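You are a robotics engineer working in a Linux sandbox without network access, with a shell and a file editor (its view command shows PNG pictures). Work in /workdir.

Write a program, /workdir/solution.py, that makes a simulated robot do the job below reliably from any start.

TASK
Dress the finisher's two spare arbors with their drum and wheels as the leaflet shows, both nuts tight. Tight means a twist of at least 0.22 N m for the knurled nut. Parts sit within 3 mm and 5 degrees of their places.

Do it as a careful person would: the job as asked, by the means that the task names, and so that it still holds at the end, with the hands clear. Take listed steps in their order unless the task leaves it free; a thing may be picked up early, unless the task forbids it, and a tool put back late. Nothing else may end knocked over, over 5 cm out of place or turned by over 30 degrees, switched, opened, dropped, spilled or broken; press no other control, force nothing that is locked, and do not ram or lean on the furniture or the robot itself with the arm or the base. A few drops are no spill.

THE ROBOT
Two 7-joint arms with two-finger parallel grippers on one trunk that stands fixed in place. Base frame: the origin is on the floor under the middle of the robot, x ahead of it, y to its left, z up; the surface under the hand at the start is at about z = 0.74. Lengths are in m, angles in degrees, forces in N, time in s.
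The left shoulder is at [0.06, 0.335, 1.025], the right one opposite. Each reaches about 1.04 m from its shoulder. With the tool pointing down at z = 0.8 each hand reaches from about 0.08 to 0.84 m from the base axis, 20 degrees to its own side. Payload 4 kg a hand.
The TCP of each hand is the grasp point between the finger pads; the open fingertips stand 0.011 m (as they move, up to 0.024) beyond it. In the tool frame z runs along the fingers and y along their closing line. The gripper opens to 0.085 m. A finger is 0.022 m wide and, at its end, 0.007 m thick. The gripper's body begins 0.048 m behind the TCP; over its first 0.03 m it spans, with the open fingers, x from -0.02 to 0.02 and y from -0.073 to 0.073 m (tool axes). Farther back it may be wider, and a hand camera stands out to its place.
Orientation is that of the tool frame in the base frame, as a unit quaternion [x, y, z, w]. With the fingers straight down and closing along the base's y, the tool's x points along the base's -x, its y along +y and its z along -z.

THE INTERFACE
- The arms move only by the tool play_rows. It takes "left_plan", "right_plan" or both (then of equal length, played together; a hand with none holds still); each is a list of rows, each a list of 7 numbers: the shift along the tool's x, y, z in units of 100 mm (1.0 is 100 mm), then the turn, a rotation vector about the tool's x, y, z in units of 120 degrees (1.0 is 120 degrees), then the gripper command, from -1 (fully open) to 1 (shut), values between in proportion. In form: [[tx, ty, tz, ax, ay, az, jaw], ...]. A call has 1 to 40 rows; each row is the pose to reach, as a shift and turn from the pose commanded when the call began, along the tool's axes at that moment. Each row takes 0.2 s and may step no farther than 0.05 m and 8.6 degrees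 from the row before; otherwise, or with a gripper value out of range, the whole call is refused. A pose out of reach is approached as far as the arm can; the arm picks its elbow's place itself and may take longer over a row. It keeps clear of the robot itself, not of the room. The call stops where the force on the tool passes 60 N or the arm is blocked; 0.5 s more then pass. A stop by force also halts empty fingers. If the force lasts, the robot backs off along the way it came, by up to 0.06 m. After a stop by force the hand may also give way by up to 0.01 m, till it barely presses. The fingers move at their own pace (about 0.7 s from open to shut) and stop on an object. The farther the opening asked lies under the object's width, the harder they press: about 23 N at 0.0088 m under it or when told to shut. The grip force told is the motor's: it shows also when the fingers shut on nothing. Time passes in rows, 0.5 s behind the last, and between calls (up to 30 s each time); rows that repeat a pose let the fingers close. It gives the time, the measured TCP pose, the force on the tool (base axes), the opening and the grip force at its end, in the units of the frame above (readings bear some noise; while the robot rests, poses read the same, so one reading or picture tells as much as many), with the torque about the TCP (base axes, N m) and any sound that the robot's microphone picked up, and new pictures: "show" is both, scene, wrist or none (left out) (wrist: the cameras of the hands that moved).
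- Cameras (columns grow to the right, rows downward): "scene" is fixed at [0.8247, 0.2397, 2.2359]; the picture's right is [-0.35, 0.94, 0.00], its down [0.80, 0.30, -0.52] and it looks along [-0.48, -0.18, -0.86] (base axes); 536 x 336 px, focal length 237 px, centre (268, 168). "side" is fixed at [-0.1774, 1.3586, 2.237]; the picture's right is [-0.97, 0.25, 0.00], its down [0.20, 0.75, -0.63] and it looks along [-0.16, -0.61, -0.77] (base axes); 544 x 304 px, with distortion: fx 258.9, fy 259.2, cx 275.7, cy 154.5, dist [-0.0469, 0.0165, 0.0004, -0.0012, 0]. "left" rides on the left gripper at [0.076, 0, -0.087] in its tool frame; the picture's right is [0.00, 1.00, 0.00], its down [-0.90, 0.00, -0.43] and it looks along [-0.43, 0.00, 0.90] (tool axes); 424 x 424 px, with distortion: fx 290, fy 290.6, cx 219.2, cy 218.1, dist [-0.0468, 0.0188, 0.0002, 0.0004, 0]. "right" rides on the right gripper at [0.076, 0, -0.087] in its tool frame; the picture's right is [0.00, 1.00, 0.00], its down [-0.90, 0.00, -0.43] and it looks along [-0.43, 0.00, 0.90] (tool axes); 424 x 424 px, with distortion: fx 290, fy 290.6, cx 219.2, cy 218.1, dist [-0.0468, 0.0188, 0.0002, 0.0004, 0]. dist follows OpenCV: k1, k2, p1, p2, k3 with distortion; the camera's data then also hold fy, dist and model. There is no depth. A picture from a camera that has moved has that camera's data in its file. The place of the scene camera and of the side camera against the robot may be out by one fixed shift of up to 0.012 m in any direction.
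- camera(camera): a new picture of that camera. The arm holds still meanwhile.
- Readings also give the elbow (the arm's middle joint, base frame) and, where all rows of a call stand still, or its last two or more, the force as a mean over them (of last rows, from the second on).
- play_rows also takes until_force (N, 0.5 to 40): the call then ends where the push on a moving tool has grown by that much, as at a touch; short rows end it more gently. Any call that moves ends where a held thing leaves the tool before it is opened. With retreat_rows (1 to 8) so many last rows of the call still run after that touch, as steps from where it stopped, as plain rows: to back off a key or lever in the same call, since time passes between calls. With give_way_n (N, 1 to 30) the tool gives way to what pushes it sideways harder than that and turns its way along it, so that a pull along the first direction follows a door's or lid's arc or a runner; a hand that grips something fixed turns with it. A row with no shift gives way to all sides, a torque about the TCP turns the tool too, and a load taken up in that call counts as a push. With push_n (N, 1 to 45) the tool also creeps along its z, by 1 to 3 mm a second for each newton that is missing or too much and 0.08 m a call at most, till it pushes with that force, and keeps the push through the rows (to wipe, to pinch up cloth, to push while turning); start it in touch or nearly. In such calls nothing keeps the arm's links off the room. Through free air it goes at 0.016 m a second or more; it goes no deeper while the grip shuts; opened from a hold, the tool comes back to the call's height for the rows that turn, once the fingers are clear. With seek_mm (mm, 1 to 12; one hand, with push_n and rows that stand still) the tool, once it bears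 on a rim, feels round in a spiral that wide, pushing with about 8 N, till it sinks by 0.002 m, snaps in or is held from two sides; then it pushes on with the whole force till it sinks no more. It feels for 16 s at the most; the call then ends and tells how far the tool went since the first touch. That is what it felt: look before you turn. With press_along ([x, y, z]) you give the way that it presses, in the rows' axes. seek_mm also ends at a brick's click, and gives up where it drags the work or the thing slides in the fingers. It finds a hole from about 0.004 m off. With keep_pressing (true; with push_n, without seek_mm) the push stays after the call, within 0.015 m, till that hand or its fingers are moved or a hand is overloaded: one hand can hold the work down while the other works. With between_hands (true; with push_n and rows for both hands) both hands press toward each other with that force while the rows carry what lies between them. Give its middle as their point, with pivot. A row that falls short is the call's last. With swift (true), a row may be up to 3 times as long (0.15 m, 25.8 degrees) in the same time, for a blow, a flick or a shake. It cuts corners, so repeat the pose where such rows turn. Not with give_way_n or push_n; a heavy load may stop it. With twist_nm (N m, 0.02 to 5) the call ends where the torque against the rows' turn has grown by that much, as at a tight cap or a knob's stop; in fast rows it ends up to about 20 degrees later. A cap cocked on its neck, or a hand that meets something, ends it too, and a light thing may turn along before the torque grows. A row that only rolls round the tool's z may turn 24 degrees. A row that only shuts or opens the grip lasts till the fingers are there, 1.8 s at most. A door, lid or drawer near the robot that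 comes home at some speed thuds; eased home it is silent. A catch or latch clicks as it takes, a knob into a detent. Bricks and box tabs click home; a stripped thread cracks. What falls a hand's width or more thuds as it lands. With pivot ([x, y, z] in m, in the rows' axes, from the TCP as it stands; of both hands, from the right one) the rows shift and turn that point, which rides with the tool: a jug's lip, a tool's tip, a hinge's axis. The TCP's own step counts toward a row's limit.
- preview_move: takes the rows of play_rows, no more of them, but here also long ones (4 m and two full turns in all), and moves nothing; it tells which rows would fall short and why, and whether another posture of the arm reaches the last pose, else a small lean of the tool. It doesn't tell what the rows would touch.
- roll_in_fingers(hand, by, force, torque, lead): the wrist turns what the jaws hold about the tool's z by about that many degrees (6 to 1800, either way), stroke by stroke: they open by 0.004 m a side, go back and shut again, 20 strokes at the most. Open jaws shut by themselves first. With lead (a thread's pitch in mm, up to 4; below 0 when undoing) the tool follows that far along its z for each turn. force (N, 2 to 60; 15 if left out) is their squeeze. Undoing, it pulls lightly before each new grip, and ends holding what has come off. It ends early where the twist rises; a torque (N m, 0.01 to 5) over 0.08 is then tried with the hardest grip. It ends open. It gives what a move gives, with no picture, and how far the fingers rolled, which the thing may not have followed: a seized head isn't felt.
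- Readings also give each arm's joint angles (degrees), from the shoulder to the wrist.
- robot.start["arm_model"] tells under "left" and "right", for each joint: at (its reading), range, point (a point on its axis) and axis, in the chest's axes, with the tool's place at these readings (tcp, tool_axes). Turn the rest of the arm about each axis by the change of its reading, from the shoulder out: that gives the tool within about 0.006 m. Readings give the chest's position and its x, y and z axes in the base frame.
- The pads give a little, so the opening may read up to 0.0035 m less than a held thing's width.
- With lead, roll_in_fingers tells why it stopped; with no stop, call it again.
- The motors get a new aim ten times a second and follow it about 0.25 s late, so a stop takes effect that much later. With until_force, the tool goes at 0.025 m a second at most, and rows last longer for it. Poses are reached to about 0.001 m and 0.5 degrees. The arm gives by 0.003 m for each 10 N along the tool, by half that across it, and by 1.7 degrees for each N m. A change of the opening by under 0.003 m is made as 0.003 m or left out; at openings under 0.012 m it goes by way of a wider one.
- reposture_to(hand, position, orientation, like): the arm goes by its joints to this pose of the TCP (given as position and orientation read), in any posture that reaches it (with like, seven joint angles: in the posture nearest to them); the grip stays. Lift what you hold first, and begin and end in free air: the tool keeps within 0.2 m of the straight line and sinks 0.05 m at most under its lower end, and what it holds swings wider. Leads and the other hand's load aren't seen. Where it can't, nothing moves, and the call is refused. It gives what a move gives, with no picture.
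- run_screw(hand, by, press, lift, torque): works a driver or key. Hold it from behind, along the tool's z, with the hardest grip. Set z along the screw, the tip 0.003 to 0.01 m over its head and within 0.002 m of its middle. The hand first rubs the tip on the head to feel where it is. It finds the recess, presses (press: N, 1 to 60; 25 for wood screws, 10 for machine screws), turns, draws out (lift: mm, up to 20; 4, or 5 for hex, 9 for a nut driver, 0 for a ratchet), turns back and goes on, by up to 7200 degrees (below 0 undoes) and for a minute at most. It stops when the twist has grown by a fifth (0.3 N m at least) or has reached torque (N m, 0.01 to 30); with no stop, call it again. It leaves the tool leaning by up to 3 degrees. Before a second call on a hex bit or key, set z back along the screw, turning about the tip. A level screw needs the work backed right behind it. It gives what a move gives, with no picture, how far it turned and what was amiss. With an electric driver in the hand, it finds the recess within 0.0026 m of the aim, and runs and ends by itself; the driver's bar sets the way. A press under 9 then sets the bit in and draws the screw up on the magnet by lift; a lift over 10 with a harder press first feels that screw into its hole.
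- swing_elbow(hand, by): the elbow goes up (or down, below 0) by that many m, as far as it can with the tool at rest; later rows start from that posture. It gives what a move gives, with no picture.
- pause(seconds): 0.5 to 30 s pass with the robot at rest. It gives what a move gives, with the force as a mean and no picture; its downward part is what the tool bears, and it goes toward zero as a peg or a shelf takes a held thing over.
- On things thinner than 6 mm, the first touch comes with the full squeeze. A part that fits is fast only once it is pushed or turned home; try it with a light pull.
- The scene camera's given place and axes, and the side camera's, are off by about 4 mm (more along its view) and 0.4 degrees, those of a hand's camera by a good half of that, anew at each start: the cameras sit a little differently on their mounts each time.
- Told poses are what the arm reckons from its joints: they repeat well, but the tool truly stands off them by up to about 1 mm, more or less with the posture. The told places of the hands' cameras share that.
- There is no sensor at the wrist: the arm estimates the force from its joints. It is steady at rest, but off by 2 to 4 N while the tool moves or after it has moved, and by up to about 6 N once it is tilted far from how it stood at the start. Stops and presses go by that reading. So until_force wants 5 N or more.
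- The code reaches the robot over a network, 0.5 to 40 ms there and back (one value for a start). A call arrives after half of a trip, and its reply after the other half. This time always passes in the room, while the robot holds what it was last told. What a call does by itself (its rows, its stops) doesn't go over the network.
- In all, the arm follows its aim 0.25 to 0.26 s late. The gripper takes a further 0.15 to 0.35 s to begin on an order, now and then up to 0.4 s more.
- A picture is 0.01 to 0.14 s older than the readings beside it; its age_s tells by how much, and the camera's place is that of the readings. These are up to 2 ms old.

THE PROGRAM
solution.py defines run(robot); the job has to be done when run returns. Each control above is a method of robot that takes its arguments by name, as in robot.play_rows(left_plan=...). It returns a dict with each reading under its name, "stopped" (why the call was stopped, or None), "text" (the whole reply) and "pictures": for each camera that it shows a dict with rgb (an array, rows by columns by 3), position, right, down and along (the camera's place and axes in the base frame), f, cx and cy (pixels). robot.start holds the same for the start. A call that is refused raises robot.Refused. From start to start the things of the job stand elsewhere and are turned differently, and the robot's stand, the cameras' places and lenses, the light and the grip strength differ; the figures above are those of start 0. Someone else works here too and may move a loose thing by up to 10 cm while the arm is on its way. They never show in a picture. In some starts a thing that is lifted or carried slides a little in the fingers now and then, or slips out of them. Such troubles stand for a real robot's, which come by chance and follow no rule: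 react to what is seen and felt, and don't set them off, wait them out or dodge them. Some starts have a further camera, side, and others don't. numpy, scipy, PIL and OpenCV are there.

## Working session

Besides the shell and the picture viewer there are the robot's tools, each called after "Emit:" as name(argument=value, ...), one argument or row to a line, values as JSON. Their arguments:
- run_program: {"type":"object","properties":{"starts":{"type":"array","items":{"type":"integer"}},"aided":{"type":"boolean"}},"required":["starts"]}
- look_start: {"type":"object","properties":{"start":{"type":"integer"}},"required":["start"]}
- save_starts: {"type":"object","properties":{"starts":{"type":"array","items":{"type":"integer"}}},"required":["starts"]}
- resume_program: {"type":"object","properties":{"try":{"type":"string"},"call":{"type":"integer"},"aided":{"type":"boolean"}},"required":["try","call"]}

Start 0 reads:
t: 0.0
left_position: [0.4347, 0.1497, 1.1215]
left_orientation: [0.0, 1.0, 0.0, 0.002]
left_wrist_force: [0.0, 0.0, 0.0]
left_moment: [0.0, 0.0, 0.0]
left_finger_gap: 0.0852
left_finger_force: 0.1
left_joint angles: [4.2, 16.2, -30.2, 75.8, 8.2, 89.9, 146.6]
left_elbow: [0.174, 0.3279, 1.4299]
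right_position: [0.4903, -0.2344, 1.0657]
right_orientation: [-0.001, 1.0, 0.0, 0.0]
right_wrist_force: [0.0, 0.0, 0.0]
right_moment: [0.0, 0.0, 0.0]
right_finger_gap: 0.0852
right_finger_force: 0.1
right_joint angles: [-16.1, 23.5, -43.6, 80.0, 16.1, 82.8, 153.0]
right_elbow: [0.2151, -0.382, 1.4129]
chest position: [-0.0, 0.0001, 1.0248]
chest axes: [[1.0, 0.0004, 0.0], [-0.0004, 1.0, 0.0], [0.0, 0.0, 1.0]]
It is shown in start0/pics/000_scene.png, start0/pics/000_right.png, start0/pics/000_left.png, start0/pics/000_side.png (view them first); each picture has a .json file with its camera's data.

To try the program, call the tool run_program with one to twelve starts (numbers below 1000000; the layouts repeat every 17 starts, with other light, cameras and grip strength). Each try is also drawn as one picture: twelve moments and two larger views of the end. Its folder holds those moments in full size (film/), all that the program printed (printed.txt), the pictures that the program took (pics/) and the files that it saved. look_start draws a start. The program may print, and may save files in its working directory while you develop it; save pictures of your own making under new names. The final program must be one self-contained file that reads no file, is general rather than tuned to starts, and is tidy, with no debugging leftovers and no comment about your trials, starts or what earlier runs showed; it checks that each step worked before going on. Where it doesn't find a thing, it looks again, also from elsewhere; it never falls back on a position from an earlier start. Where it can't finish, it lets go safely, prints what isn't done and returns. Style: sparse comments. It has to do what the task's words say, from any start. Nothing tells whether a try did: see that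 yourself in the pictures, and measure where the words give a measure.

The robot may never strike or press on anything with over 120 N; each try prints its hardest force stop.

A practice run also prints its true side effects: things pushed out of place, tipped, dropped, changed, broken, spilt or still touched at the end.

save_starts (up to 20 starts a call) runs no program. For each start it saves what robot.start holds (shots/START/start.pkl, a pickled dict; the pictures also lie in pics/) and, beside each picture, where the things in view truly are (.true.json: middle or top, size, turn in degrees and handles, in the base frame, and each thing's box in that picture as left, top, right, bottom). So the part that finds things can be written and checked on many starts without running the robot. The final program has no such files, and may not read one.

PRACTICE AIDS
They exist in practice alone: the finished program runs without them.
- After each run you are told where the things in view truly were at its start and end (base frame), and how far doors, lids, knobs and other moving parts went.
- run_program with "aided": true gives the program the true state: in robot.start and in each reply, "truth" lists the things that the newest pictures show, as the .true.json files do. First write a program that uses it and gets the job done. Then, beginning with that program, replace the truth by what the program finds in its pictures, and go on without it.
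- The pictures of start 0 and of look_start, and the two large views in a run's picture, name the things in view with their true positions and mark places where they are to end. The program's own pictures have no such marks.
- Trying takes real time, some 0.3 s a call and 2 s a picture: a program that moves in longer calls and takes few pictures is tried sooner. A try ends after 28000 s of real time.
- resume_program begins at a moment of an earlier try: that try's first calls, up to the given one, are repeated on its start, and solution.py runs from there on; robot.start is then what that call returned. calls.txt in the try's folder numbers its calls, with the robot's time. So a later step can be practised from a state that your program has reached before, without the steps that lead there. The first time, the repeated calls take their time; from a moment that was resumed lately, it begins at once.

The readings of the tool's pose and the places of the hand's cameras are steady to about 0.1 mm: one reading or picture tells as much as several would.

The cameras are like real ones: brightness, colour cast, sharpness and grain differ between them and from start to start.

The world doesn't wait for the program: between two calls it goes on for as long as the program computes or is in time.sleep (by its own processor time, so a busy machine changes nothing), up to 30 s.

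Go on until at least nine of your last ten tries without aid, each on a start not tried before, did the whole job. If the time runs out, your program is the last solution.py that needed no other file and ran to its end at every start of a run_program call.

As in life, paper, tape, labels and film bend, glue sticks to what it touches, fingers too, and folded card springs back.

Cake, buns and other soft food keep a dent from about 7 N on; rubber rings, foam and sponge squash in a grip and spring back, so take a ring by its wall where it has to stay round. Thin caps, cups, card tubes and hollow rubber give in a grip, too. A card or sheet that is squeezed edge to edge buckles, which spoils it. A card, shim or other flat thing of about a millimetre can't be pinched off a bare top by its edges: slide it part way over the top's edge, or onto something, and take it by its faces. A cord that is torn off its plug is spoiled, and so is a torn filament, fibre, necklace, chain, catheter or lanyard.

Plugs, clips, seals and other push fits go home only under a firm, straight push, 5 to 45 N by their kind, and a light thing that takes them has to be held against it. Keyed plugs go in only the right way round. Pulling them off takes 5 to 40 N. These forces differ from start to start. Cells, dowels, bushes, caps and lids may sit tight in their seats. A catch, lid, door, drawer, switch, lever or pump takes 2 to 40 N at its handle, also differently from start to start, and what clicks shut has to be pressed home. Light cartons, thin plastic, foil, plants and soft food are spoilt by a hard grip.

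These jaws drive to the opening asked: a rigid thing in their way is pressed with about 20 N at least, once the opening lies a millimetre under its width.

```bash
cd /workdir; ls -laR . | head -60; nproc; free -g; python3 -c "import numpy, scipy, cv2, PIL; print(numpy.__version__, scipy.__version__, cv2.__version__, PIL.__version__)"; python3 --version
```

```text
.:
total 16
drwxr-xr-x  4 agent agent 4096 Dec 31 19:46 .
drwxr-xr-x 22 root  root  4096 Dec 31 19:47 ..
drwxr-xr-x  2 agent agent 4096 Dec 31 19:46 pics
drwxr-xr-x  3 agent agent 4096 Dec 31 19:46 start0

./pics:
total 8
drwxr-xr-x 2 agent agent 4096 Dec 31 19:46 .
drwxr-xr-x 4 agent agent 4096 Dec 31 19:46 ..

./start0:
total 12
drwxr-xr-x 3 agent agent 4096 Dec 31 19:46 .
drwxr-xr-x 4 agent agent 4096 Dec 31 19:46 ..
drwxr-xr-x 2 agent agent 4096 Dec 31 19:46 pics

./start0/pics:
total 1104
drwxr-xr-x 2 agent agent   4096 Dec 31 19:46 .
drwxr-xr-x 3 agent agent   4096 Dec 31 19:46 ..
-rw-r--r-- 1 agent agent    273 Jan  1  1970 000_left.json
-rw-r--r-- 1 agent agent 278576 Jan  1  1970 000_left.png
-rw-r--r-- 1 agent agent    274 Jan  1  1970 000_right.json
-rw-r--r-- 1 agent agent 229965 Jan  1  1970 000_right.png
-rw-r--r-- 1 agent agent    197 Jan  1  1970 000_scene.json
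-rw-r--r-- 1 agent agent 299190 Jan  1  1970 000_scene.png
-rw-r--r-- 1 agent agent    275 Jan  1  1970 000_side.json
-rw-r--r-- 1 agent agent 284567 Jan  1  1970 000_side.png
2
               total        used        free      shared  buff/cache   available
Mem:               3           0           3           0           0           3
Swap:              0           0           0
2.3.5 1.16.1 4.12.0 12.3.0
Python 3.13.15
```

View /workdir/start0/pics/000_scene.png

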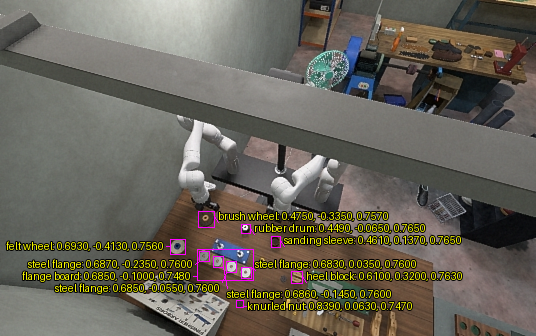

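View /workdir/start0/pics/000_right.png

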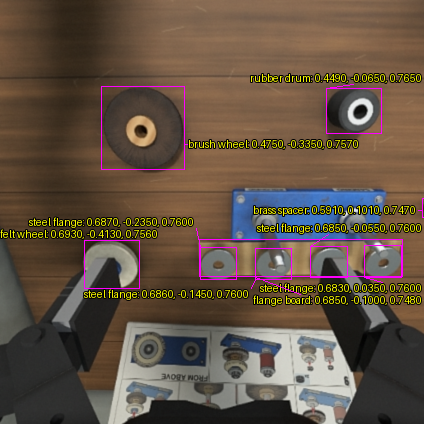

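View /workdir/start0/pics/000_left.png

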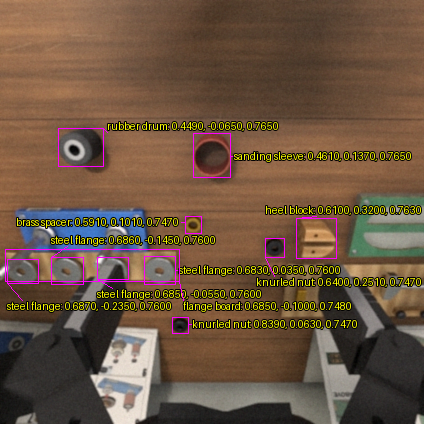

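View /workdir/start0/pics/000_side.png

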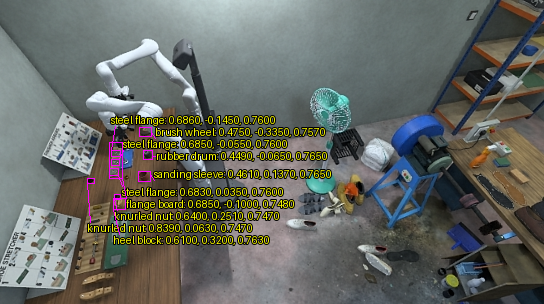

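Emit:
save_starts(
  starts=[0,1,2,3,4,5,6,7,8,9,10,11,12,13,14,15,16],
)

```text
shots/0: start.pkl, pics/000_scene.true.json, pics/000_right.true.json, pics/000_left.true.json, pics/000_side.true.json
shots/1: start.pkl, pics/000_scene.true.json, pics/000_right.true.json, pics/000_left.true.json, pics/000_side.true.json
shots/2: start.pkl, pics/000_scene.true.json, pics/000_right.true.json, pics/000_left.true.json, pics/000_side.true.json
shots/3: start.pkl, pics/000_scene.true.json, pics/000_right.true.json, pics/000_left.true.json, pics/000_side.true.json
shots/4: start.pkl, pics/000_scene.true.json, pics/000_right.true.json, pics/000_left.true.json, pics/000_side.true.json
shots/5: start.pkl, pics/000_scene.true.json, pics/000_right.true.json, pics/000_left.true.json, pics/000_side.true.json
shots/6: start.pkl, pics/000_scene.true.json, pics/000_right.true.json, pics/000_left.true.json, pics/000_side.true.json
shots/7: start.pkl, pics/000_scene.true.json, pics/000_right.true.json, pics/000_left.true.json, pics/000_side.true.json
shots/8: start.pkl, pics/000_scene.true.json, pics/000_right.true.json, pics/000_left.true.json, pics/000_side.true.json
shots/9: start.pkl, pics/000_scene.true.json, pics/000_right.true.json, pics/000_left.true.json, pics/000_side.true.json
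shots/10: start.pkl, pics/000_scene.true.json, pics/000_right.true.json, pics/000_left.true.json, pics/000_side.true.json
shots/11: start.pkl, pics/000_scene.true.json, pics/000_right.true.json, pics/000_left.true.json, pics/000_side.true.json
shots/12: start.pkl, pics/000_scene.true.json, pics/000_right.true.json, pics/000_left.true.json, pics/000_side.true.json
shots/13: start.pkl, pics/000_scene.true.json, pics/000_right.true.json, pics/000_left.true.json, pics/000_side.true.json
shots/14: start.pkl, pics/000_scene.true.json, pics/000_right.true.json, pics/000_left.true.json, pics/000_side.true.json
shots/15: start.pkl, pics/000_scene.true.json, pics/000_right.true.json, pics/000_left.true.json, pics/000_side.true.json
shots/16: start.pkl, pics/000_scene.true.json, pics/000_right.true.json, pics/000_left.true.json, pics/000_side.true.json
```

```bash
cd /workdir; cat start0/pics/*.json
```

```text
{"position": [0.3593, 0.1497, 1.2087], "right": [-0.0009, 1.0, 0.0013], "down": [0.9007, 0.0002, 0.4346], "along": [0.4346, 0.0015, -0.9007], "f": 290.0, "cx": 219.2, "cy": 218.1, "fy": 290.6, "dist": [-0.0468, 0.0188, 0.0002, 0.0004, 0], "model": "radial", "age_s": 0.029}{"position": [0.4148, -0.2344, 1.1527], "right": [-0.0007, 1.0, 0.0012], "down": [0.9023, 0.0001, 0.4312], "along": [0.4312, 0.0014, -0.9023], "f": 290.0, "cx": 219.2, "cy": 218.1, "fy": 290.6, "dist": [-0.0468, 0.0188, 0.0002, 0.0004, 0], "model": "radial", "age_s": 0.025}{"position": [0.8247, 0.2397, 2.2359], "right": [-0.3479, 0.9375, 0.0], "down": [0.8025, 0.2978, -0.5171], "along": [-0.4848, -0.1799, -0.8559], "f": 236.9, "cx": 268.0, "cy": 168.0, "age_s": 0.09}{"position": [-0.1774, 1.3586, 2.237], "right": [-0.967, 0.2547, 0.0], "down": [0.1973, 0.749, -0.6325], "along": [-0.1611, -0.6117, -0.7745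], "f": 258.9, "cx": 275.7, "cy": 154.5, "fy": 259.2, "dist": [-0.0469, 0.0165, 0.0004, -0.0012, 0], "model": "radial", "age_s": 0.084}
```

```bash
cd /workdir; ls -R shots/0 shots/1; cat shots/0/pics/000_scene.true.json; echo; cat shots/0/pics/000_right.true.json; python3 -c "
import pickle
s=pickle.load(open('shots/0/start.pkl','rb'))
for k,v in s.items():
    if k=='pictures':
        for c,p in v.items(): print(c,{kk:(vv if kk!='rgb' else vv.shape) for kk,vv in p.items()})
    else: print(k,':',v)
"
```

```text
shots/0:
pics
start.pkl

shots/0/pics:
000_left.json
000_left.png
000_left.true.json
000_right.json
000_right.png
000_right.true.json
000_scene.json
000_scene.png
000_scene.true.json
000_side.json
000_side.png
000_side.true.json

shots/1:
pics
start.pkl

shots/1/pics:
000_left.json
000_left.png
000_left.true.json
000_right.json
000_right.png
000_right.true.json
000_scene.json
000_scene.png
000_scene.true.json
000_side.json
000_side.png
000_side.true.json
{"time_s": 0.0, "things": [{"name": "steel flange", "centre": [0.683, 0.035, 0.76], "size": [0.058, 0.058, 0.008], "yaw": -89.0, "tilt": 0, "foot_top_z": [0.756, 0.764], "box": [241, 267, 251, 278]}, {"name": "rubber drum", "centre": [0.449, -0.065, 0.765], "size": [0.05, 0.05, 0.05], "yaw": -149.0, "tilt": 0, "foot_top_z": [0.74, 0.79], "box": [241, 224, 250, 233]}, {"name": "sanding sleeve", "centre": [0.461, 0.137, 0.765], "size": [0.056, 0.056, 0.05], "yaw": -77.0, "tilt": 0, "foot_top_z": [0.74, 0.789], "box": [271, 236, 280, 247]}, {"name": "steel flange", "centre": [0.685, -0.055, 0.76], "size": [0.058, 0.058, 0.008], "yaw": -89.0, "tilt": 0, "foot_top_z": [0.756, 0.764], "box": [226, 261, 236, 272]}, {"name": "steel flange", "centre": [0.686, -0.145, 0.76], "size": [0.058, 0.058, 0.008], "yaw": -89.0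, "tilt": 0, "foot_top_z": [0.756, 0.764], "box": [213, 256, 223, 267]}, {"name": "brush wheel", "centre": [0.475, -0.335, 0.757], "size": [0.104, 0.104, 0.034], "yaw": 150.0, "tilt": 0, "foot_top_z": [0.74, 0.774], "box": [198, 211, 214, 227]}, {"name": "brass spacer", "centre": [0.591, 0.101, 0.747], "size": [0.028, 0.028, 0.014], "yaw": -165.0, "tilt": 0, "foot_top_z": [0.74, 0.754]}, {"name": "felt wheel", "centre": [0.693, -0.413, 0.756], "size": [0.088, 0.088, 0.032], "yaw": 162.0, "tilt": 0, "foot_top_z": [0.74, 0.772], "box": [170, 239, 185, 254]}, {"name": "steel flange", "centre": [0.687, -0.235, 0.76], "size": [0.058, 0.058, 0.008], "yaw": -89.0, "tilt": 0, "foot_top_z": [0.756, 0.764], "box": [199, 251, 209, 261]}, {"name": "knurled nut", "centre": [0.64, 0.251, 0.747], "size": [0.034, 0.034, 0.014], "yaw": -89.0, "tilt": 0, "foot_top_z": [0.74, 0.754]}, {"name": "knurled nut", "centre": [0.839, 0.063, 0.747], "size": [0.034, 0.034, 0.014], "yaw": 129.0, "tilt": 0, "foot_top_z": [0.74, 0.754], "box": [236, 300, 243, 307]}, {"name": "flange board", "centre": [0.685, -0.1, 0.748], "size": [0.335, 0.066, 0.016], "yaw": -89.0, "tilt": 0, "foot_top_z": [0.74, 0.756], "box": [197, 249, 253, 280]}, {"name": "heel block", "centre": [0.61, 0.32, 0.763], "size": [0.054, 0.054, 0.046], "yaw": -90.0, "tilt": 0, "foot_top_z": [0.74, 0.786], "box": [291, 271, 302, 283]}]}
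{"time_s": 0.0, "things": [{"name": "steel flange", "centre": [0.683, 0.035, 0.76], "size": [0.058, 0.058, 0.008], "yaw": -89.0, "tilt": 0, "foot_top_z": [0.756, 0.764], "box": [364, 245, 401, 277]}, {"name": "rubber drum", "centre": [0.449, -0.065, 0.765], "size": [0.05, 0.05, 0.05], "yaw": -149.0, "tilt": 0, "foot_top_z": [0.74, 0.79], "box": [326, 88, 381, 133]}, {"name": "sanding sleeve", "centre": [0.461, 0.137, 0.765], "size": [0.056, 0.056, 0.05], "yaw": -77.0, "tilt": 0, "foot_top_z": [0.74, 0.789]}, {"name": "steel flange", "centre": [0.685, -0.055, 0.76], "size": [0.058, 0.058, 0.008], "yaw": -89.0, "tilt": 0, "foot_top_z": [0.756, 0.764], "box": [310, 246, 347, 277]}, {"name": "steel flange", "centre": [0.686, -0.145, 0.76], "size": [0.058, 0.058, 0.008], "yaw": -89.0, "tilt": 0, "foot_top_z": [0.756, 0.764], "box": [255, 248, 291, 279]}, {"name": "brush wheel", "centre": [0.475, -0.335, 0.757], "size": [0.104, 0.104, 0.034], "yaw": 150.0, "tilt": 0, "foot_top_z": [0.74, 0.774], "box": [101, 86, 184, 169]}, {"name": "brass spacer", "centre": [0.591, 0.101, 0.747], "size": [0.028, 0.028, 0.014], "yaw": -165.0, "tilt": 0, "foot_top_z": [0.74, 0.754], "box": [422, 198, 442, 217]}, {"name": "felt wheel", "centre": [0.693, -0.413, 0.756], "size": [0.088, 0.088, 0.032], "yaw": 162.0, "tilt": 0, "foot_top_z": [0.74, 0.772], "box": [84, 240, 139, 288]}, {"name": "steel flange", "centre": [0.687, -0.235, 0.76], "size": [0.058, 0.058, 0.008], "yaw": -89.0, "tilt": 0, "foot_top_z": [0.756, 0.764], "box": [200, 247, 236, 279]}, {"name": "knurled nut", "centre": [0.64, 0.251, 0.747], "size": [0.034, 0.034, 0.014], "yaw": -89.0, "tilt": 0, "foot_top_z": [0.74, 0.754]}, {"name": "knurled nut", "centre": [0.839, 0.063, 0.747], "size": [0.034, 0.034, 0.014], "yaw": 129.0, "tilt":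 0, "foot_top_z": [0.74, 0.754]}, {"name": "flange board", "centre": [0.685, -0.1, 0.748], "size": [0.335, 0.066, 0.016], "yaw": -89.0, "tilt": 0, "foot_top_z": [0.74, 0.756], "box": [199, 239, 402, 276]}, {"name": "heel block", "centre": [0.61, 0.32, 0.763], "size": [0.054, 0.054, 0.046], "yaw": -90.0, "tilt": 0, "foot_top_z": [0.74, 0.786]}]}stopped : None
text : t: 0.0
left_position: [0.4347, 0.1497, 1.1215]
left_orientation: [0.0, 1.0, 0.0, 0.002]
left_wrist_force: [0.0, 0.0, 0.0]
left_moment: [0.0, 0.0, 0.0]
left_finger_gap: 0.0852
left_finger_force: 0.1
left_joint angles: [4.2, 16.2, -30.2, 75.8, 8.2, 89.9, 146.6]
left_elbow: [0.174, 0.3279, 1.4299]
right_position: [0.4903, -0.2344, 1.0657]
right_orientation: [-0.001, 1.0, 0.0, 0.0]
right_wrist_force: [0.0, 0.0, 0.0]
right_moment: [0.0, 0.0, 0.0]
right_finger_gap: 0.0852
right_finger_force: 0.1
right_joint angles: [-16.1, 23.5, -43.6, 80.0, 16.1, 82.8, 153.0]
right_elbow: [0.2151, -0.382, 1.4129]
chest position: [-0.0, 0.0001, 1.0248]
chest axes: [[1.0, 0.0004, 0.0], [-0.0004, 1.0, 0.0], [0.0, 0.0, 1.0]]
t : 0.0
left_position : [0.4347, 0.1497, 1.1215]
left_orientation : [0.0, 1.0, 0.0, 0.002]
left_wrist_force : [0.0, 0.0, 0.0]
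left_moment : [0.0, 0.0, 0.0]
left_finger_gap : 0.0852
left_finger_force : 0.1
left_joint angles : [4.2, 16.2, -30.2, 75.8, 8.2, 89.9, 146.6]
left_elbow : [0.174, 0.3279, 1.4299]
right_position : [0.4903, -0.2344, 1.0657]
right_orientation : [-0.001, 1.0, 0.0, 0.0]
right_wrist_force : [0.0, 0.0, 0.0]
right_moment : [0.0, 0.0, 0.0]
right_finger_gap : 0.0852
right_finger_force : 0.1
right_joint angles : [-16.1, 23.5, -43.6, 80.0, 16.1, 82.8, 153.0]
right_elbow : [0.2151, -0.382, 1.4129]
chest position : [-0.0, 0.0001, 1.0248]
chest axes : [[1.0, 0.0004, 0.0], [-0.0004, 1.0, 0.0], [0.0, 0.0, 1.0]]
scene {'position': array([0.8247, 0.2397, 2.2359]), 'right': array([-0.3479,  0.9375,  0.    ]), 'down': array([ 0.8025,  0.2978, -0.5171]), 'along': array([-0.4848, -0.1799, -0.8559]), 'f': 236.9, 'cx': 268.0, 'cy': 168.0, 'age_s': 0.09, 'rgb': (336, 536, 3)}
right {'position': array([ 0.4148, -0.2344,  1.1527]), 'right': array([-7.0e-04,  1.0e+00,  1.2e-03]), 'down': array([9.023e-01, 1.000e-04, 4.312e-01]), 'along': array([ 0.4312,  0.0014, -0.9023]), 'f': 290.0, 'cx': 219.2, 'cy': 218.1, 'fy': 290.6, 'dist': array([-0.0468,  0.0188,  0.0002,  0.0004,  0.    ]), 'model': 'radial', 'age_s': 0.025, 'rgb': (424, 424, 3)}
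left {'position': array([0.3593, 0.1497, 1.2087]), 'right': array([-9.0e-04,  1.0e+00,  1.3e-03]), 'down': array([9.007e-01, 2.000e-04, 4.346e-01]), 'along': array([ 0.4346,  0.0015, -0.9007]), 'f': 290.0, 'cx': 219.2, 'cy': 218.1, 'fy': 290.6, 'dist': array([-0.0468,  0.0188,  0.0002,  0.0004,  0.    ]), 'model': 'radial', 'age_s': 0.029, 'rgb': (424, 424, 3)}
side {'position': array([-0.1774,  1.3586,  2.237 ]), 'right': array([-0.967 ,  0.2547,  0.    ]), 'down': array([ 0.1973,  0.749 , -0.6325]), 'along': array([-0.1611, -0.6117, -0.7745]), 'f': 258.9, 'cx': 275.7, 'cy': 154.5, 'fy': 259.2, 'dist': array([-0.0469,  0.0165,  0.0004, -0.0012,  0.    ]), 'model': 'radial', 'age_s': 0.084, 'rgb': (304, 544, 3)}
arm_model : {'left': {'at': [4.18, 16.22, -30.17, 75.8, 8.19, 89.9, 146.63], 'range': [[-175.0, 175.0], [-126.0, 126.0], [-175.0, 175.0], [2.0, 145.0], [-175.0, 175.0], [-117.0, 117.0], [-175.0, 175.0]], 'point': [[0.06, 0.33, -0.1284], [0.0604, 0.3354, 0.0], [0.1195, 0.3374, 0.202], [0.1746, 0.3279, 0.4049], [0.3452, 0.208, 0.4061], [0.4336, 0.1497, 0.4063], [0.4342, 0.1495, 0.2388]], 'axis': [[0.0, 0.0, -1.0], [0.0729, 0.9973, 0.0], [0.2785, -0.0204, 0.9602], [0.5444, 0.827, -0.1404], [0.8354, -0.5496, 0.0014], [0.5496, 0.8354, 0.0021], [0.0038, 0.0001, -1.0]], 'slides': [False, False, False, False, False, False, False], 'tcp': [0.4347, 0.1496, 0.0968], 'tool_axes': [[-1.0, -0.0005, -0.0038], [-0.0005, 1.0, 0.0001], [0.0038, 0.0001, -1.0]]}, 'right': {'at': [-16.15, 23.46, -43.62, 79.97, 16.07, 82.85, 152.97], 'range': [[-175.0, 175.0], [-126.0, 126.0], [-175.0, 175.0], [2.0, 145.0], [-175.0, 175.0], [-117.0, 117.0], [-175.0, 175.0]], 'point': [[0.06, -0.33, -0.1284], [0.0585, -0.3352, 0.0], [0.1372, -0.3646, 0.193], [0.2151, -0.3823, 0.3877], [0.3967, -0.2827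, 0.3636], [0.4902, -0.2347, 0.3504], [0.4902, -0.2345, 0.183]], 'axis': [[0.0, 0.0, 1.0], [0.2781, 0.9606, 0.0], [-0.3824, 0.1107, -0.9173], [-0.4065, 0.8714, 0.2747], [-0.8837, -0.4514, 0.1242], [-0.4549, 0.8905, -0.0001], [-0.0004, -0.0001, 1.0]], 'slides': [False, False, False, False, False, False, False], 'tcp': [0.4902, -0.2345, 0.0409], 'tool_axes': [[-1.0, -0.0005, -0.0004], [-0.0005, 1.0, 0.0001], [0.0004, 0.0001, -1.0]]}}
```

```bash
cd /workdir; mkdir -p v; cat > mont.py <<'E'
import sys,cv2,numpy as np
def mont(ims,cols,scale=1.0,labels=None):
    h=max(i.shape[0] for i in ims); w=max(i.shape[1] for i in ims)
    rows=(len(ims)+cols-1)//cols
    M=np.zeros((rows*h,cols*w,3),np.uint8)
    for k,i in enumerate(ims):
        r,c=divmod(k,cols); M[r*h:r*h+i.shape[0],c*w:c*w+i.shape[1]]=i
    if scale!=1: M=cv2.resize(M,None,fx=scale,fy=scale,interpolation=cv2.INTER_CUBIC if scale>1 else cv2.INTER_AREA)
    if labels:
        for k,l in enumerate(labels):
            r,c=divmod(k,cols); cv2.putText(M,str(l),(int(c*w*scale)+4,int(r*h*scale)+16),cv2.FONT_HERSHEY_SIMPLEX,0.5,(0,255,255),1)
    return M
if __name__=='__main__':
    out=sys.argv[1]; cols=int(sys.argv[2]); sc=float(sys.argv[3])
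    fs=sys.argv[4:]
    cv2.imwrite(out,mont([cv2.imread(f) for f in fs],cols,sc,[f[-26:] for f in fs]))
E
python3 mont.py v/a.png 4 1 shots/{0,1,2,3,4,5}/pics/000_{right,left}.png
python3 mont.py v/b.png 3 1 shots/{0,1,2,3,4,5,6,7,8}/pics/000_scene.png
python3 - <<'E'
import json,pickle
for s in range(17):
    st=pickle.load(open(f'shots/{s}/start.pkl','rb'))
    print('---',s,st['left_position'],st['right_position'],st['chest position'],list(st['pictures']), st['pictures']['scene']['position'],st['pictures']['scene']['f'],st['pictures']['left']['f'],st['pictures']['left']['rgb'].shape)
    th={}
    for c in st['pictures']:
        for t in json.load(open(f'shots/{s}/pics/000_{c}.true.json'))['things']:
            th[(t['name'],tuple(t['centre']))]=t
    for k in sorted(th): 
        t=th[k]
        if s<3 or t['name']!='steel flange': print('  ',t['name'],t['centre'],t['size'],t['yaw'])
E
```

```text
--- 0 [0.4347, 0.1497, 1.1215] [0.4903, -0.2344, 1.0657] [-0.0, 0.0001, 1.0248] ['scene', 'right', 'left', 'side'] [0.8247 0.2397 2.2359] 236.9 290.0 (424, 424, 3)
   brass spacer [0.591, 0.101, 0.747] [0.028, 0.028, 0.014] -165.0
   brush wheel [0.475, -0.335, 0.757] [0.104, 0.104, 0.034] 150.0
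   felt wheel [0.693, -0.413, 0.756] [0.088, 0.088, 0.032] 162.0
   flange board [0.685, -0.1, 0.748] [0.335, 0.066, 0.016] -89.0
   heel block [0.61, 0.32, 0.763] [0.054, 0.054, 0.046] -90.0
   knurled nut [0.64, 0.251, 0.747] [0.034, 0.034, 0.014] -89.0
   knurled nut [0.839, 0.063, 0.747] [0.034, 0.034, 0.014] 129.0
   rubber drum [0.449, -0.065, 0.765] [0.05, 0.05, 0.05] -149.0
   sanding sleeve [0.461, 0.137, 0.765] [0.056, 0.056, 0.05] -77.0
   steel flange [0.683, 0.035, 0.76] [0.058, 0.058, 0.008] -89.0
   steel flange [0.685, -0.055, 0.76] [0.058, 0.058, 0.008] -89.0
   steel flange [0.686, -0.145, 0.76] [0.058, 0.058, 0.008] -89.0
   steel flange [0.687, -0.235, 0.76] [0.058, 0.058, 0.008] -89.0
--- 1 [0.3989, 0.2285, 1.1248] [0.4505, -0.0921, 1.0463] [-0.0001, 0.0001, 1.0249] ['scene', 'right', 'left', 'side'] [-1.0039  3.0912  1.9086] 461.6 290.0 (424, 424, 3)
   brass spacer [0.502, 0.272, 0.747] [0.028, 0.028, 0.014] -112.0
   brush wheel [0.404, -0.176, 0.757] [0.104, 0.104, 0.034] 146.0
   felt wheel [0.646, -0.337, 0.756] [0.088, 0.088, 0.032] -11.0
   flange board [0.676, -0.005, 0.748] [0.335, 0.066, 0.016] -81.0
   heel block [0.56, 0.42, 0.763] [0.054, 0.054, 0.046] -90.0
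   knurled nut [0.701, 0.287, 0.747] [0.034, 0.034, 0.014] -92.0
   knurled nut [0.781, 0.261, 0.747] [0.034, 0.034, 0.014] -87.0
   rubber drum [0.428, 0.186, 0.765] [0.05, 0.05, 0.05] 145.0
   sanding sleeve [0.455, 0.047, 0.765] [0.056, 0.056, 0.05] -56.0
   steel flange [0.655, 0.129, 0.76] [0.058, 0.058, 0.008] -81.0
   steel flange [0.669, 0.04, 0.76] [0.058, 0.058, 0.008] -81.0
   steel flange [0.683, -0.049, 0.76] [0.058, 0.058, 0.008] -81.0
   steel flange [0.697, -0.138, 0.76] [0.058, 0.058, 0.008] -81.0
--- 2 [0.3751, 0.0316, 1.052] [0.426, -0.3377, 1.0599] [-0.0001, -0.0001, 1.0248] ['scene', 'right', 'left', 'side'] [0.7696 0.7821 2.0048] 266.5 290.0 (424, 424, 3)
   brass spacer [0.665, 0.035, 0.747] [0.028, 0.028, 0.014] 82.0
   brush wheel [0.451, -0.375, 0.757] [0.104, 0.104, 0.034] -2.0
   felt wheel [0.675, -0.447, 0.756] [0.088, 0.088, 0.032] 75.0
   heel block [0.61, 0.22, 0.763] [0.054, 0.054, 0.046] -90.0
   knurled nut [0.682, -0.089, 0.747] [0.034, 0.034, 0.014] 82.0
   knurled nut [0.78, 0.019, 0.747] [0.034, 0.034, 0.014] 178.0
   rubber drum [0.512, 0.114, 0.765] [0.05, 0.05, 0.05] -76.0
   sanding sleeve [0.523, -0.21, 0.765] [0.056, 0.056, 0.05] 98.0
   steel flange [0.754, -0.329, 0.76] [0.058, 0.058, 0.008] -95.0
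   steel flange [0.761, -0.24, 0.76] [0.058, 0.058, 0.008] -95.0
   steel flange [0.769, -0.15, 0.76] [0.058, 0.058, 0.008] -95.0
   steel flange [0.776, -0.06, 0.76] [0.058, 0.058, 0.008] -95.0
--- 3 [0.4731, 0.2677, 1.0898] [0.4968, -0.2196, 1.0472] [0.0, -0.0002, 1.0248] ['scene', 'right', 'left', 'side'] [0.416  1.4157 1.9455] 262.8 290.0 (424, 424, 3)
   brass keeper [0.7, 0.41, 0.759] [0.018, 0.046, 0.017] -90.0
   brass spacer [0.382, 0.226, 0.747] [0.028, 0.028, 0.014] -37.0
   brush wheel [0.419, -0.027, 0.757] [0.104, 0.104, 0.034] 4.0
   felt wheel [0.429, -0.174, 0.756] [0.088, 0.088, 0.032] -108.0
   flange board [0.725, -0.068, 0.748] [0.335, 0.066, 0.016] -94.0
   heel block [0.56, 0.42, 0.763] [0.054, 0.054, 0.046] -90.0
   knurled nut [0.619, -0.048, 0.747] [0.034, 0.034, 0.014] -65.0
   knurled nut [0.624, 0.019, 0.747] [0.034, 0.034, 0.014] -153.0
   rubber drum [0.406, 0.31, 0.765] [0.05, 0.05, 0.05] 98.0
   sanding sleeve [0.525, 0.242, 0.765] [0.056, 0.056, 0.05] 11.0
   thumb nut [0.665, 0.46, 0.753] [0.017, 0.017, 0.01] -90.0
--- 4 [0.4792, 0.256, 1.0457] [0.4358, -0.1464, 1.1245] [0.0001, 0.0001, 1.0248] ['scene', 'right', 'left', 'side'] [-0.1528  1.8591  1.4887] 256.6 290.0 (424, 424, 3)
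   brass keeper [0.7, 0.36, 0.759] [0.018, 0.046, 0.017] -90.0
   brass spacer [0.653, 0.278, 0.747] [0.028, 0.028, 0.014] -176.0
   brush wheel [0.503, -0.242, 0.757] [0.104, 0.104, 0.034] 88.0
   felt wheel [0.677, -0.348, 0.756] [0.088, 0.088, 0.032] -101.0
   heel block [0.56, 0.37, 0.763] [0.054, 0.054, 0.046] -90.0
   knurled nut [0.459, 0.044, 0.747] [0.034, 0.034, 0.014] -156.0
   knurled nut [0.74, 0.242, 0.747] [0.034, 0.034, 0.014] 127.0
   rubber drum [0.463, 0.309, 0.765] [0.05, 0.05, 0.05] -149.0
   sanding sleeve [0.58, 0.206, 0.765] [0.056, 0.056, 0.05] 86.0
   thumb nut [0.665, 0.41, 0.753] [0.017, 0.017, 0.01] -90.0
   thumb nut [0.73, 0.41, 0.753] [0.017, 0.017, 0.01] -90.0
   toe link [0.7, 0.46, 0.759] [0.018, 0.062, 0.004] -90.0
--- 5 [0.4437, 0.121, 1.0909] [0.4102, -0.2076, 1.1356] [-0.0, -0.0, 1.0248] ['scene', 'right', 'left', 'side'] [0.6692 1.1477 1.8102] 265.5 290.0 (424, 424, 3)
   brass keeper [0.7, 0.26, 0.759] [0.018, 0.046, 0.017] -90.0
   brass spacer [0.609, 0.188, 0.747] [0.028, 0.028, 0.014] -102.0
   brush wheel [0.444, -0.234, 0.757] [0.104, 0.104, 0.034] 175.0
   felt wheel [0.722, -0.494, 0.756] [0.088, 0.088, 0.032] -168.0
   heel block [0.56, 0.27, 0.763] [0.054, 0.054, 0.046] -90.0
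   knurled nut [0.619, -0.124, 0.747] [0.034, 0.034, 0.014] 124.0
   knurled nut [0.815, 0.107, 0.747] [0.034, 0.034, 0.014] -23.0
   rubber drum [0.459, -0.018, 0.765] [0.05, 0.05, 0.05] 153.0
   sanding sleeve [0.51, 0.09, 0.765] [0.056, 0.056, 0.05] 127.0
   thumb nut [0.665, 0.31, 0.753] [0.017, 0.017, 0.01] -90.0
--- 6 [0.4411, 0.1296, 1.1303] [0.423, -0.1804, 1.1452] [-0.0001, 0.0001, 1.0248] ['scene', 'right', 'left', 'side'] [-0.2578  1.8298  1.4819] 256.3 290.0 (424, 424, 3)
   brass spacer [0.702, 0.076, 0.747] [0.028, 0.028, 0.014] -131.0
   brush wheel [0.526, -0.274, 0.757] [0.104, 0.104, 0.034] 30.0
   felt wheel [0.673, -0.372, 0.756] [0.088, 0.088, 0.032] 82.0
   heel block [0.56, 0.32, 0.763] [0.054, 0.054, 0.046] -90.0
   knurled nut [0.517, 0.173, 0.747] [0.034, 0.034, 0.014] -42.0
   knurled nut [0.64, -0.028, 0.747] [0.034, 0.034, 0.014] 93.0
   rubber drum [0.465, -0.034, 0.765] [0.05, 0.05, 0.05] 133.0
   sanding sleeve [0.567, 0.078, 0.765] [0.056, 0.056, 0.05] 18.0
--- 7 [0.4253, 0.1747, 1.0685] [0.4165, -0.1952, 1.0823] [-0.0, 0.0001, 1.0248] ['scene', 'right', 'left', 'side'] [0.031  1.8193 1.3111] 248.1 290.0 (424, 424, 3)
   brass keeper [0.7, 0.31, 0.759] [0.018, 0.046, 0.017] -90.0
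   brass spacer [0.673, 0.159, 0.747] [0.028, 0.028, 0.014] -79.0
   brush wheel [0.504, -0.389, 0.757] [0.104, 0.104, 0.034] -131.0
   felt wheel [0.731, -0.379, 0.756] [0.088, 0.088, 0.032] 10.0
   heel block [0.56, 0.32, 0.763] [0.054, 0.054, 0.046] -90.0
   knurled nut [0.572, 0.094, 0.747] [0.034, 0.034, 0.014] 116.0
   knurled nut [0.812, 0.188, 0.747] [0.034, 0.034, 0.014] -67.0
   rubber drum [0.474, -0.153, 0.765] [0.05, 0.05, 0.05] 2.0
   sanding sleeve [0.407, 0.091, 0.765] [0.056, 0.056, 0.05] 160.0
--- 8 [0.439, 0.136, 1.0618] [0.4951, -0.3246, 1.0688] [-0.0001, 0.0, 1.0249] ['scene', 'right', 'left', 'side'] [0.7199 0.7291 2.1602] 312.8 290.0 (424, 424, 3)
   brass keeper [0.75, 0.26, 0.759] [0.018, 0.046, 0.017] -90.0
   brass spacer [0.848, 0.002, 0.747] [0.028, 0.028, 0.014] -32.0
   brush wheel [0.559, -0.322, 0.757] [0.104, 0.104, 0.034] 167.0
   felt wheel [0.657, -0.475, 0.756] [0.088, 0.088, 0.032] -150.0
   heel block [0.61, 0.27, 0.763] [0.054, 0.054, 0.046] -90.0
   knurled nut [0.51, 0.062, 0.747] [0.034, 0.034, 0.014] -103.0
   knurled nut [0.679, 0.166, 0.747] [0.034, 0.034, 0.014] 22.0
   rubber drum [0.577, 0.17, 0.765] [0.05, 0.05, 0.05] -172.0
   sanding sleeve [0.489, -0.133, 0.765] [0.056, 0.056, 0.05] 9.0
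   thumb nut [0.715, 0.31, 0.753] [0.017, 0.017, 0.01] -90.0
--- 9 [0.4047, 0.2188, 1.1166] [0.4295, -0.1654, 1.1072] [0.0001, 0.0001, 1.0247] ['scene', 'right', 'left', 'side'] [0.6188 0.9465 2.0782] 250.3 290.0 (424, 424, 3)
   brass spacer [0.772, 0.236, 0.747] [0.028, 0.028, 0.014] -54.0
   brush wheel [0.514, -0.277, 0.757] [0.104, 0.104, 0.034] -5.0
   felt wheel [0.638, -0.428, 0.756] [0.088, 0.088, 0.032] -114.0
   heel block [0.56, 0.32, 0.763] [0.054, 0.054, 0.046] -90.0
   knurled nut [0.423, 0.08, 0.747] [0.034, 0.034, 0.014] 165.0
   knurled nut [0.679, 0.229, 0.747] [0.034, 0.034, 0.014] 45.0
   rubber drum [0.482, -0.154, 0.765] [0.05, 0.05, 0.05] 87.0
   sanding sleeve [0.64, 0.142, 0.765] [0.056, 0.056, 0.05] 47.0
--- 10 [0.4353, 0.148, 1.127] [0.4212, -0.184, 1.1256] [0.0001, 0.0001, 1.0248] ['scene', 'right', 'left', 'side'] [-0.4695  2.1225  1.7786] 308.0 290.0 (424, 424, 3)
   brass spacer [0.418, 0.035, 0.747] [0.028, 0.028, 0.014] -79.0
   brush wheel [0.473, -0.246, 0.757] [0.104, 0.104, 0.034] -36.0
   felt wheel [0.559, -0.43, 0.756] [0.088, 0.088, 0.032] 119.0
   heel block [0.56, 0.32, 0.763] [0.054, 0.054, 0.046] -90.0
   knurled nut [0.368, 0.105, 0.747] [0.034, 0.034, 0.014] -112.0
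   knurled nut [0.464, -0.094, 0.747] [0.034, 0.034, 0.014] 115.0
   rubber drum [0.801, 0.151, 0.765] [0.05, 0.05, 0.05] 87.0
   sanding sleeve [0.517, 0.117, 0.765] [0.056, 0.056, 0.05] 94.0
--- 11 [0.4324, 0.157, 1.1301] [0.4343, -0.1506, 1.0837] [0.0, 0.0002, 1.0248] ['scene', 'right', 'left', 'side'] [-0.3598  2.0991  1.7721] 299.7 290.0 (424, 424, 3)
   brass spacer [0.785, 0.189, 0.747] [0.028, 0.028, 0.014] 71.0
   brush wheel [0.497, -0.407, 0.757] [0.104, 0.104, 0.034] -96.0
   felt wheel [0.666, -0.453, 0.756] [0.088, 0.088, 0.032] 57.0
   flange board [0.692, -0.087, 0.748] [0.335, 0.066, 0.016] -76.0
   heel block [0.56, 0.32, 0.763] [0.054, 0.054, 0.046] -90.0
   knurled nut [0.611, 0.127, 0.747] [0.034, 0.034, 0.014] -132.0
   knurled nut [0.681, 0.206, 0.747] [0.034, 0.034, 0.014] 45.0
   rubber drum [0.5, 0.039, 0.765] [0.05, 0.05, 0.05] -149.0
   sanding sleeve [0.535, 0.191, 0.765] [0.056, 0.056, 0.05] 76.0
--- 12 [0.4195, 0.1883, 1.0732] [0.4897, -0.236, 1.0449] [0.0001, -0.0, 1.0247] ['scene', 'right', 'left', 'side'] [0.7031 0.5894 2.1871] 303.2 290.0 (424, 424, 3)
   brass keeper [0.7, 0.31, 0.759] [0.018, 0.046, 0.017] -90.0
   brass spacer [0.471, -0.132, 0.747] [0.028, 0.028, 0.014] -125.0
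   brush wheel [0.459, -0.261, 0.757] [0.104, 0.104, 0.034] -48.0
   felt wheel [0.662, -0.467, 0.756] [0.088, 0.088, 0.032] 17.0
   flange board [0.707, -0.026, 0.748] [0.335, 0.066, 0.016] -95.0
   heel block [0.56, 0.32, 0.763] [0.054, 0.054, 0.046] -90.0
   knurled nut [0.432, 0.003, 0.747] [0.034, 0.034, 0.014] -32.0
   knurled nut [0.63, 0.243, 0.747] [0.034, 0.034, 0.014] 173.0
   rubber drum [0.569, 0.169, 0.765] [0.05, 0.05, 0.05] -132.0
   sanding sleeve [0.372, 0.128, 0.765] [0.056, 0.056, 0.05] 65.0
   thumb nut [0.665, 0.36, 0.753] [0.017, 0.017, 0.01] -90.0
--- 13 [0.4249, 0.1752, 1.1515] [0.4043, -0.2197, 1.1494] [0.0001, -0.0001, 1.0248] ['scene', 'right', 'left', 'side'] [-0.2049  2.6129  1.4461] 368.7 290.0 (424, 424, 3)
   brass spacer [0.506, -0.128, 0.747] [0.028, 0.028, 0.014] 105.0
   brush wheel [0.523, -0.384, 0.757] [0.104, 0.104, 0.034] 44.0
   felt wheel [0.71, -0.37, 0.756] [0.088, 0.088, 0.032] -80.0
   knurled nut [0.538, 0.07, 0.747] [0.034, 0.034, 0.014] -81.0
   knurled nut [0.759, 0.164, 0.747] [0.034, 0.034, 0.014] -173.0
   rubber drum [0.636, 0.065, 0.765] [0.05, 0.05, 0.05] 12.0
   sanding sleeve [0.423, 0.063, 0.765] [0.056, 0.056, 0.05] 34.0
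--- 14 [0.4312, 0.1577, 1.1351] [0.4666, -0.2782, 1.0473] [-0.0, 0.0001, 1.0246] ['scene', 'right', 'left', 'side'] [-0.092   1.7578  1.5109] 253.7 290.0 (424, 424, 3)
   brass spacer [0.65, 0.187, 0.747] [0.028, 0.028, 0.014] -30.0
   brush wheel [0.457, -0.353, 0.757] [0.104, 0.104, 0.034] 114.0
   felt wheel [0.706, -0.413, 0.756] [0.088, 0.088, 0.032] 10.0
   flange board [0.671, -0.173, 0.748] [0.335, 0.066, 0.016] -78.0
   heel block [0.56, 0.27, 0.763] [0.054, 0.054, 0.046] -90.0
   knurled nut [0.453, -0.229, 0.747] [0.034, 0.034, 0.014] 170.0
   knurled nut [0.698, 0.07, 0.747] [0.034, 0.034, 0.014] 105.0
   rubber drum [0.784, 0.175, 0.765] [0.05, 0.05, 0.05] -124.0
   sanding sleeve [0.477, -0.067, 0.765] [0.056, 0.056, 0.05] 134.0
--- 15 [0.4284, 0.1678, 1.0685] [0.5052, -0.1991, 1.0549] [0.0001, 0.0001, 1.0248] ['scene', 'right', 'left', 'side'] [-0.9707  2.5422  1.6345] 382.4 290.0 (424, 424, 3)
   brass keeper [0.7, 0.31, 0.759] [0.018, 0.046, 0.017] -90.0
   brass spacer [0.709, 0.132, 0.747] [0.028, 0.028, 0.014] 77.0
   brush wheel [0.496, -0.351, 0.757] [0.104, 0.104, 0.034] -16.0
   felt wheel [0.653, -0.469, 0.756] [0.088, 0.088, 0.032] -107.0
   flange board [0.704, -0.136, 0.748] [0.335, 0.066, 0.016] -81.0
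   heel block [0.56, 0.32, 0.763] [0.054, 0.054, 0.046] -90.0
   knurled nut [0.484, -0.166, 0.747] [0.034, 0.034, 0.014] 5.0
   knurled nut [0.684, 0.22, 0.747] [0.034, 0.034, 0.014] 42.0
   rubber drum [0.529, 0.187, 0.765] [0.05, 0.05, 0.05] 63.0
   sanding sleeve [0.641, 0.096, 0.765] [0.056, 0.056, 0.05] 75.0
--- 16 [0.3671, 0.0806, 1.1468] [0.4548, -0.2974, 1.1026] [-0.0, 0.0, 1.0247] ['scene', 'right', 'left', 'side'] [0.7372 0.8037 1.9811] 273.5 290.0 (424, 424, 3)
   brass spacer [0.531, 0.073, 0.747] [0.028, 0.028, 0.014] 53.0
   brush wheel [0.592, -0.445, 0.757] [0.104, 0.104, 0.034] -6.0
   felt wheel [0.723, -0.471, 0.756] [0.088, 0.088, 0.032] -74.0
   knurled nut [0.576, 0.143, 0.747] [0.034, 0.034, 0.014] -83.0
   knurled nut [0.708, 0.039, 0.747] [0.034, 0.034, 0.014] 39.0
   rubber drum [0.381, 0.076, 0.765] [0.05, 0.05, 0.05] -40.0
   sanding sleeve [0.599, -0.038, 0.765] [0.056, 0.056, 0.05] 44.0
```

View /workdir/v/a.png

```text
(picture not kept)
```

View /workdir/v/b.png

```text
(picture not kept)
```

```bash
cd /workdir; cat > lib0.py <<'E'
import numpy as np, cv2
from scipy.spatial.transform import Rotation as Rot

DOWN = np.array([[-1., 0, 0], [0, 1, 0], [0, 0, -1]])
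def Rz(d): return Rot.from_euler('z', d, degrees=True).as_matrix()
def Ry(d): return Rot.from_euler('y', d, degrees=True).as_matrix()
def Rx(d): return Rot.from_euler('x', d, degrees=True).as_matrix()
class Arm:
    def __init__(s, robot, name):
        s.r = robot; s.n = name; st = robot.start
        s.p = np.array(st[name + '_position'], float)
        s.R = Rot.from_quat(st[name + '_orientation']).as_matrix()
        s.jaw = -1.; s.last = st
    def go(s, p=None, R=None, gap=None, step=0.04, ang=7.5, hold=0, **kw):
        p = s.p if p is None else np.array(p, float); R = s.R if R is None else R
        if gap is not None: s.jaw = float(np.clip(1 - 2 * gap / 0.085, -1, 1))
        d = s.R.T @ (p - s.p); rv = Rot.from_matrix(s.R.T @ R).as_rotvec(degrees=True)
        n = max(1, int(np.ceil(max(np.linalg.norm(d) / step, np.linalg.norm(rv) / ang))))
        rows = [list(d * k / n * 10) + list(rv * k / n / 120) + [s.jaw] for k in range(1, n + 1)]
        rows += [rows[-1]] * hold
        o = s.r.play_rows(**{s.n + '_plan': [[float(x) for x in r] for r in rows]}, **kw)
        s.last = o
        if o['stopped']:
            s.p = np.array(o[s.n + '_position']); s.R = Rot.from_quat(o[s.n + '_orientation']).as_matrix()
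        else: s.p, s.R = p, R
        return o
E
cat lib0.py > solution.py; cat >> solution.py <<'E'
def run(robot):
    L=Arm(robot,'left'); R=Arm(robot,'right')
    L.go([0.40,0.35,1.12])
    for y in (-0.28,-0.17,-0.06):
        for (x,z) in ((0.78,1.02),(0.76,0.92)):
            o=R.go([x,y,z],Ry(-15)@DOWN,show='wrist'); print(o['text'])
    R.go([0.55,-0.17,1.1],DOWN,show='wrist')
    o=R.go([0.68,-0.17,1.02],Ry(-25)@DOWN,show='wrist'); print(o.keys())
    R.go([0.45,-0.1,1.0],DOWN,show='wrist')
    R.go([0.45,-0.1,0.88],Ry(-20)@DOWN,show='wrist')
    R.go([0.40,-0.1,0.85],Ry(-40)@DOWN,show='wrist')
    R.go([0.45,-0.2,1.1],DOWN)
E
```

```text
(no output)
```

Emit:
run_program(
  starts=[0],
  aided=true,
)

```text
start 0: the program ran to its end; ended at 26 s after 13 calls; force stops 0; side effects: none; picture: runs/002_start0/film.png
truly, at the start (base frame, m): steel flange middle [0.683, 0.035, 0.76], turned -89.0 degrees; rubber drum middle [0.449, -0.065, 0.765], turned -149.0 degrees; sanding sleeve middle [0.461, 0.137, 0.765], turned -77.0 degrees; steel flange middle [0.685, -0.055, 0.76], turned -89.0 degrees; steel flange middle [0.686, -0.145, 0.76], turned -89.0 degrees; brush wheel middle [0.475, -0.335, 0.757], turned 150.0 degrees; brass spacer middle [0.591, 0.101, 0.747], turned -165.0 degrees; felt wheel middle [0.693, -0.413, 0.756], turned 162.0 degrees; steel flange middle [0.687, -0.235, 0.76], turned -89.0 degrees; knurled nut middle [0.64, 0.251, 0.747], turned -89.0 degrees; knurled nut middle [0.839, 0.063, 0.747], turned 129.0 degrees; flange board middle [0.685, -0.1, 0.748], turned -89.0 degrees; heel block middle [0.61, 0.32, 0.763], turned -90.0 degrees
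truly, at the end (base frame, m): steel flange middle [0.683, 0.035, 0.76], turned -89.0 degrees; rubber drum middle [0.449, -0.065, 0.765], turned -149.0 degrees; sanding sleeve middle [0.461, 0.137, 0.765], turned -77.0 degrees; steel flange middle [0.685, -0.055, 0.76], turned -89.0 degrees; steel flange middle [0.686, -0.145, 0.76], turned -89.0 degrees; brush wheel middle [0.475, -0.335, 0.757], turned 150.0 degrees; brass spacer middle [0.591, 0.101, 0.747], turned -165.0 degrees; felt wheel middle [0.693, -0.413, 0.756], turned 162.0 degrees; steel flange middle [0.687, -0.235, 0.76], turned -89.0 degrees; knurled nut middle [0.64, 0.251, 0.747], turned -89.0 degrees; knurled nut middle [0.839, 0.063, 0.747], turned 129.0 degrees; heel block middle [0.61, 0.32, 0.763], turned -90.0 degrees; flange board middle [0.685, -0.1, 0.748], turned -89.0 degrees
.21, 0.0, 0.05]
right_finger_gap: 0.0852
right_finger_force: 0.0
right_joint angles: [3.3, 55.6, -31.5, 48.8, 33.0, 67.7, 151.3]
right_elbow: [0.4051, -0.3171, 1.2649]
right joints allow a turn about the tool's z of: [360.0, -30.0]
chest position: [-0.0, 0.0001, 1.0248]
chest axes: [[1.0, 0.0, 0.0], [0.0, 1.0, 0.0], [0.0, 0.0, 1.0]]
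t: 10.2
left_position: [0.3998, 0.3497, 1.1199]
left_orientation: [-0.001, 1.0, 0.0, 0.002]
left_wrist_force: [-0.3, -0.6, 0.5]
left_moment: [0.06, 0.07, -0.04]
left_finger_gap: 0.0852
left_finger_force: 0.1
left_joint angles: [-55.1, 8.7, -59.9, 88.0, 7.6, 87.4, 175.1]
left_elbow: [0.0862, 0.3829, 1.4422]
right_position: [0.7749, -0.0799, 1.0028]
right_orientation: [0.002, 0.991, 0.001, 0.133]
right_wrist_force: [0.6, -2.4, -0.8]
right_moment: [0.26, -0.02, 0.08]
right_finger_gap: 0.0852
right_finger_force: 0.0
right_joint angles: [20.8, 67.1, -28.5, 3.4, 33.6, 95.7, 158.5]
right_elbow: [0.4229, -0.1989, 1.1908]
right hand out of reach, approached as far as the arm can: row 4 (row 4: joint 4 at its end (1 is at the shoulder); short by 0.026 m and 0.0 degrees)
right joints allow a turn about the tool's z of: [330.0, -10.0]
chest position: [-0.0, 0.0001, 1.0248]
chest axes: [[1.0, 0.0, 0.0], [0.0, 1.0, 0.0], [0.0, 0.0, 1.0]]
t: 11.9
left_position: [0.3999, 0.3495, 1.1199]
left_orientation: [0.0, 1.0, 0.0, 0.002]
left_wrist_force: [-0.2, -1.3, 1.1]
left_moment: [0.21, 0.0, -0.04]
left_finger_gap: 0.0852
left_finger_force: 0.0
left_joint angles: [-55.1, 8.7, -59.9, 88.0, 7.6, 87.4, 175.1]
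left_elbow: [0.0862, 0.3829, 1.4422]
right_position: [0.7555, -0.0792, 0.9029]
right_orientation: [0.002, 0.991, 0.001, 0.133]
right_wrist_force: [-0.2, -1.0, -0.1]
right_moment: [0.01, -0.03, 0.02]
right_finger_gap: 0.0852
right_finger_force: 0.0
right_joint angles: [14.9, 58.9, -23.4, 42.0, 28.4, 68.7, 147.1]
right_elbow: [0.4088, -0.2431, 1.244]
right joints allow a turn about the tool's z of: [350.0, -30.0]
chest position: [-0.0, 0.0001, 1.0248]
chest axes: [[1.0, 0.0, 0.0], [0.0, 1.0, 0.0], [0.0, 0.0, 1.0]]
dict_keys(['stopped', 'text', 't', 'left_position', 'left_orientation', 'left_wrist_force', 'left_moment', 'left_finger_gap', 'left_finger_force', 'left_joint angles', 'left_elbow', 'right_position', 'right_orientation', 'right_wrist_force', 'right_moment', 'right_finger_gap', 'right_finger_force', 'right_joint angles', 'right_elbow', "right joints allow a turn about the tool's z of", 'chest position', 'chest axes', 'truth', 'pictures'])
```

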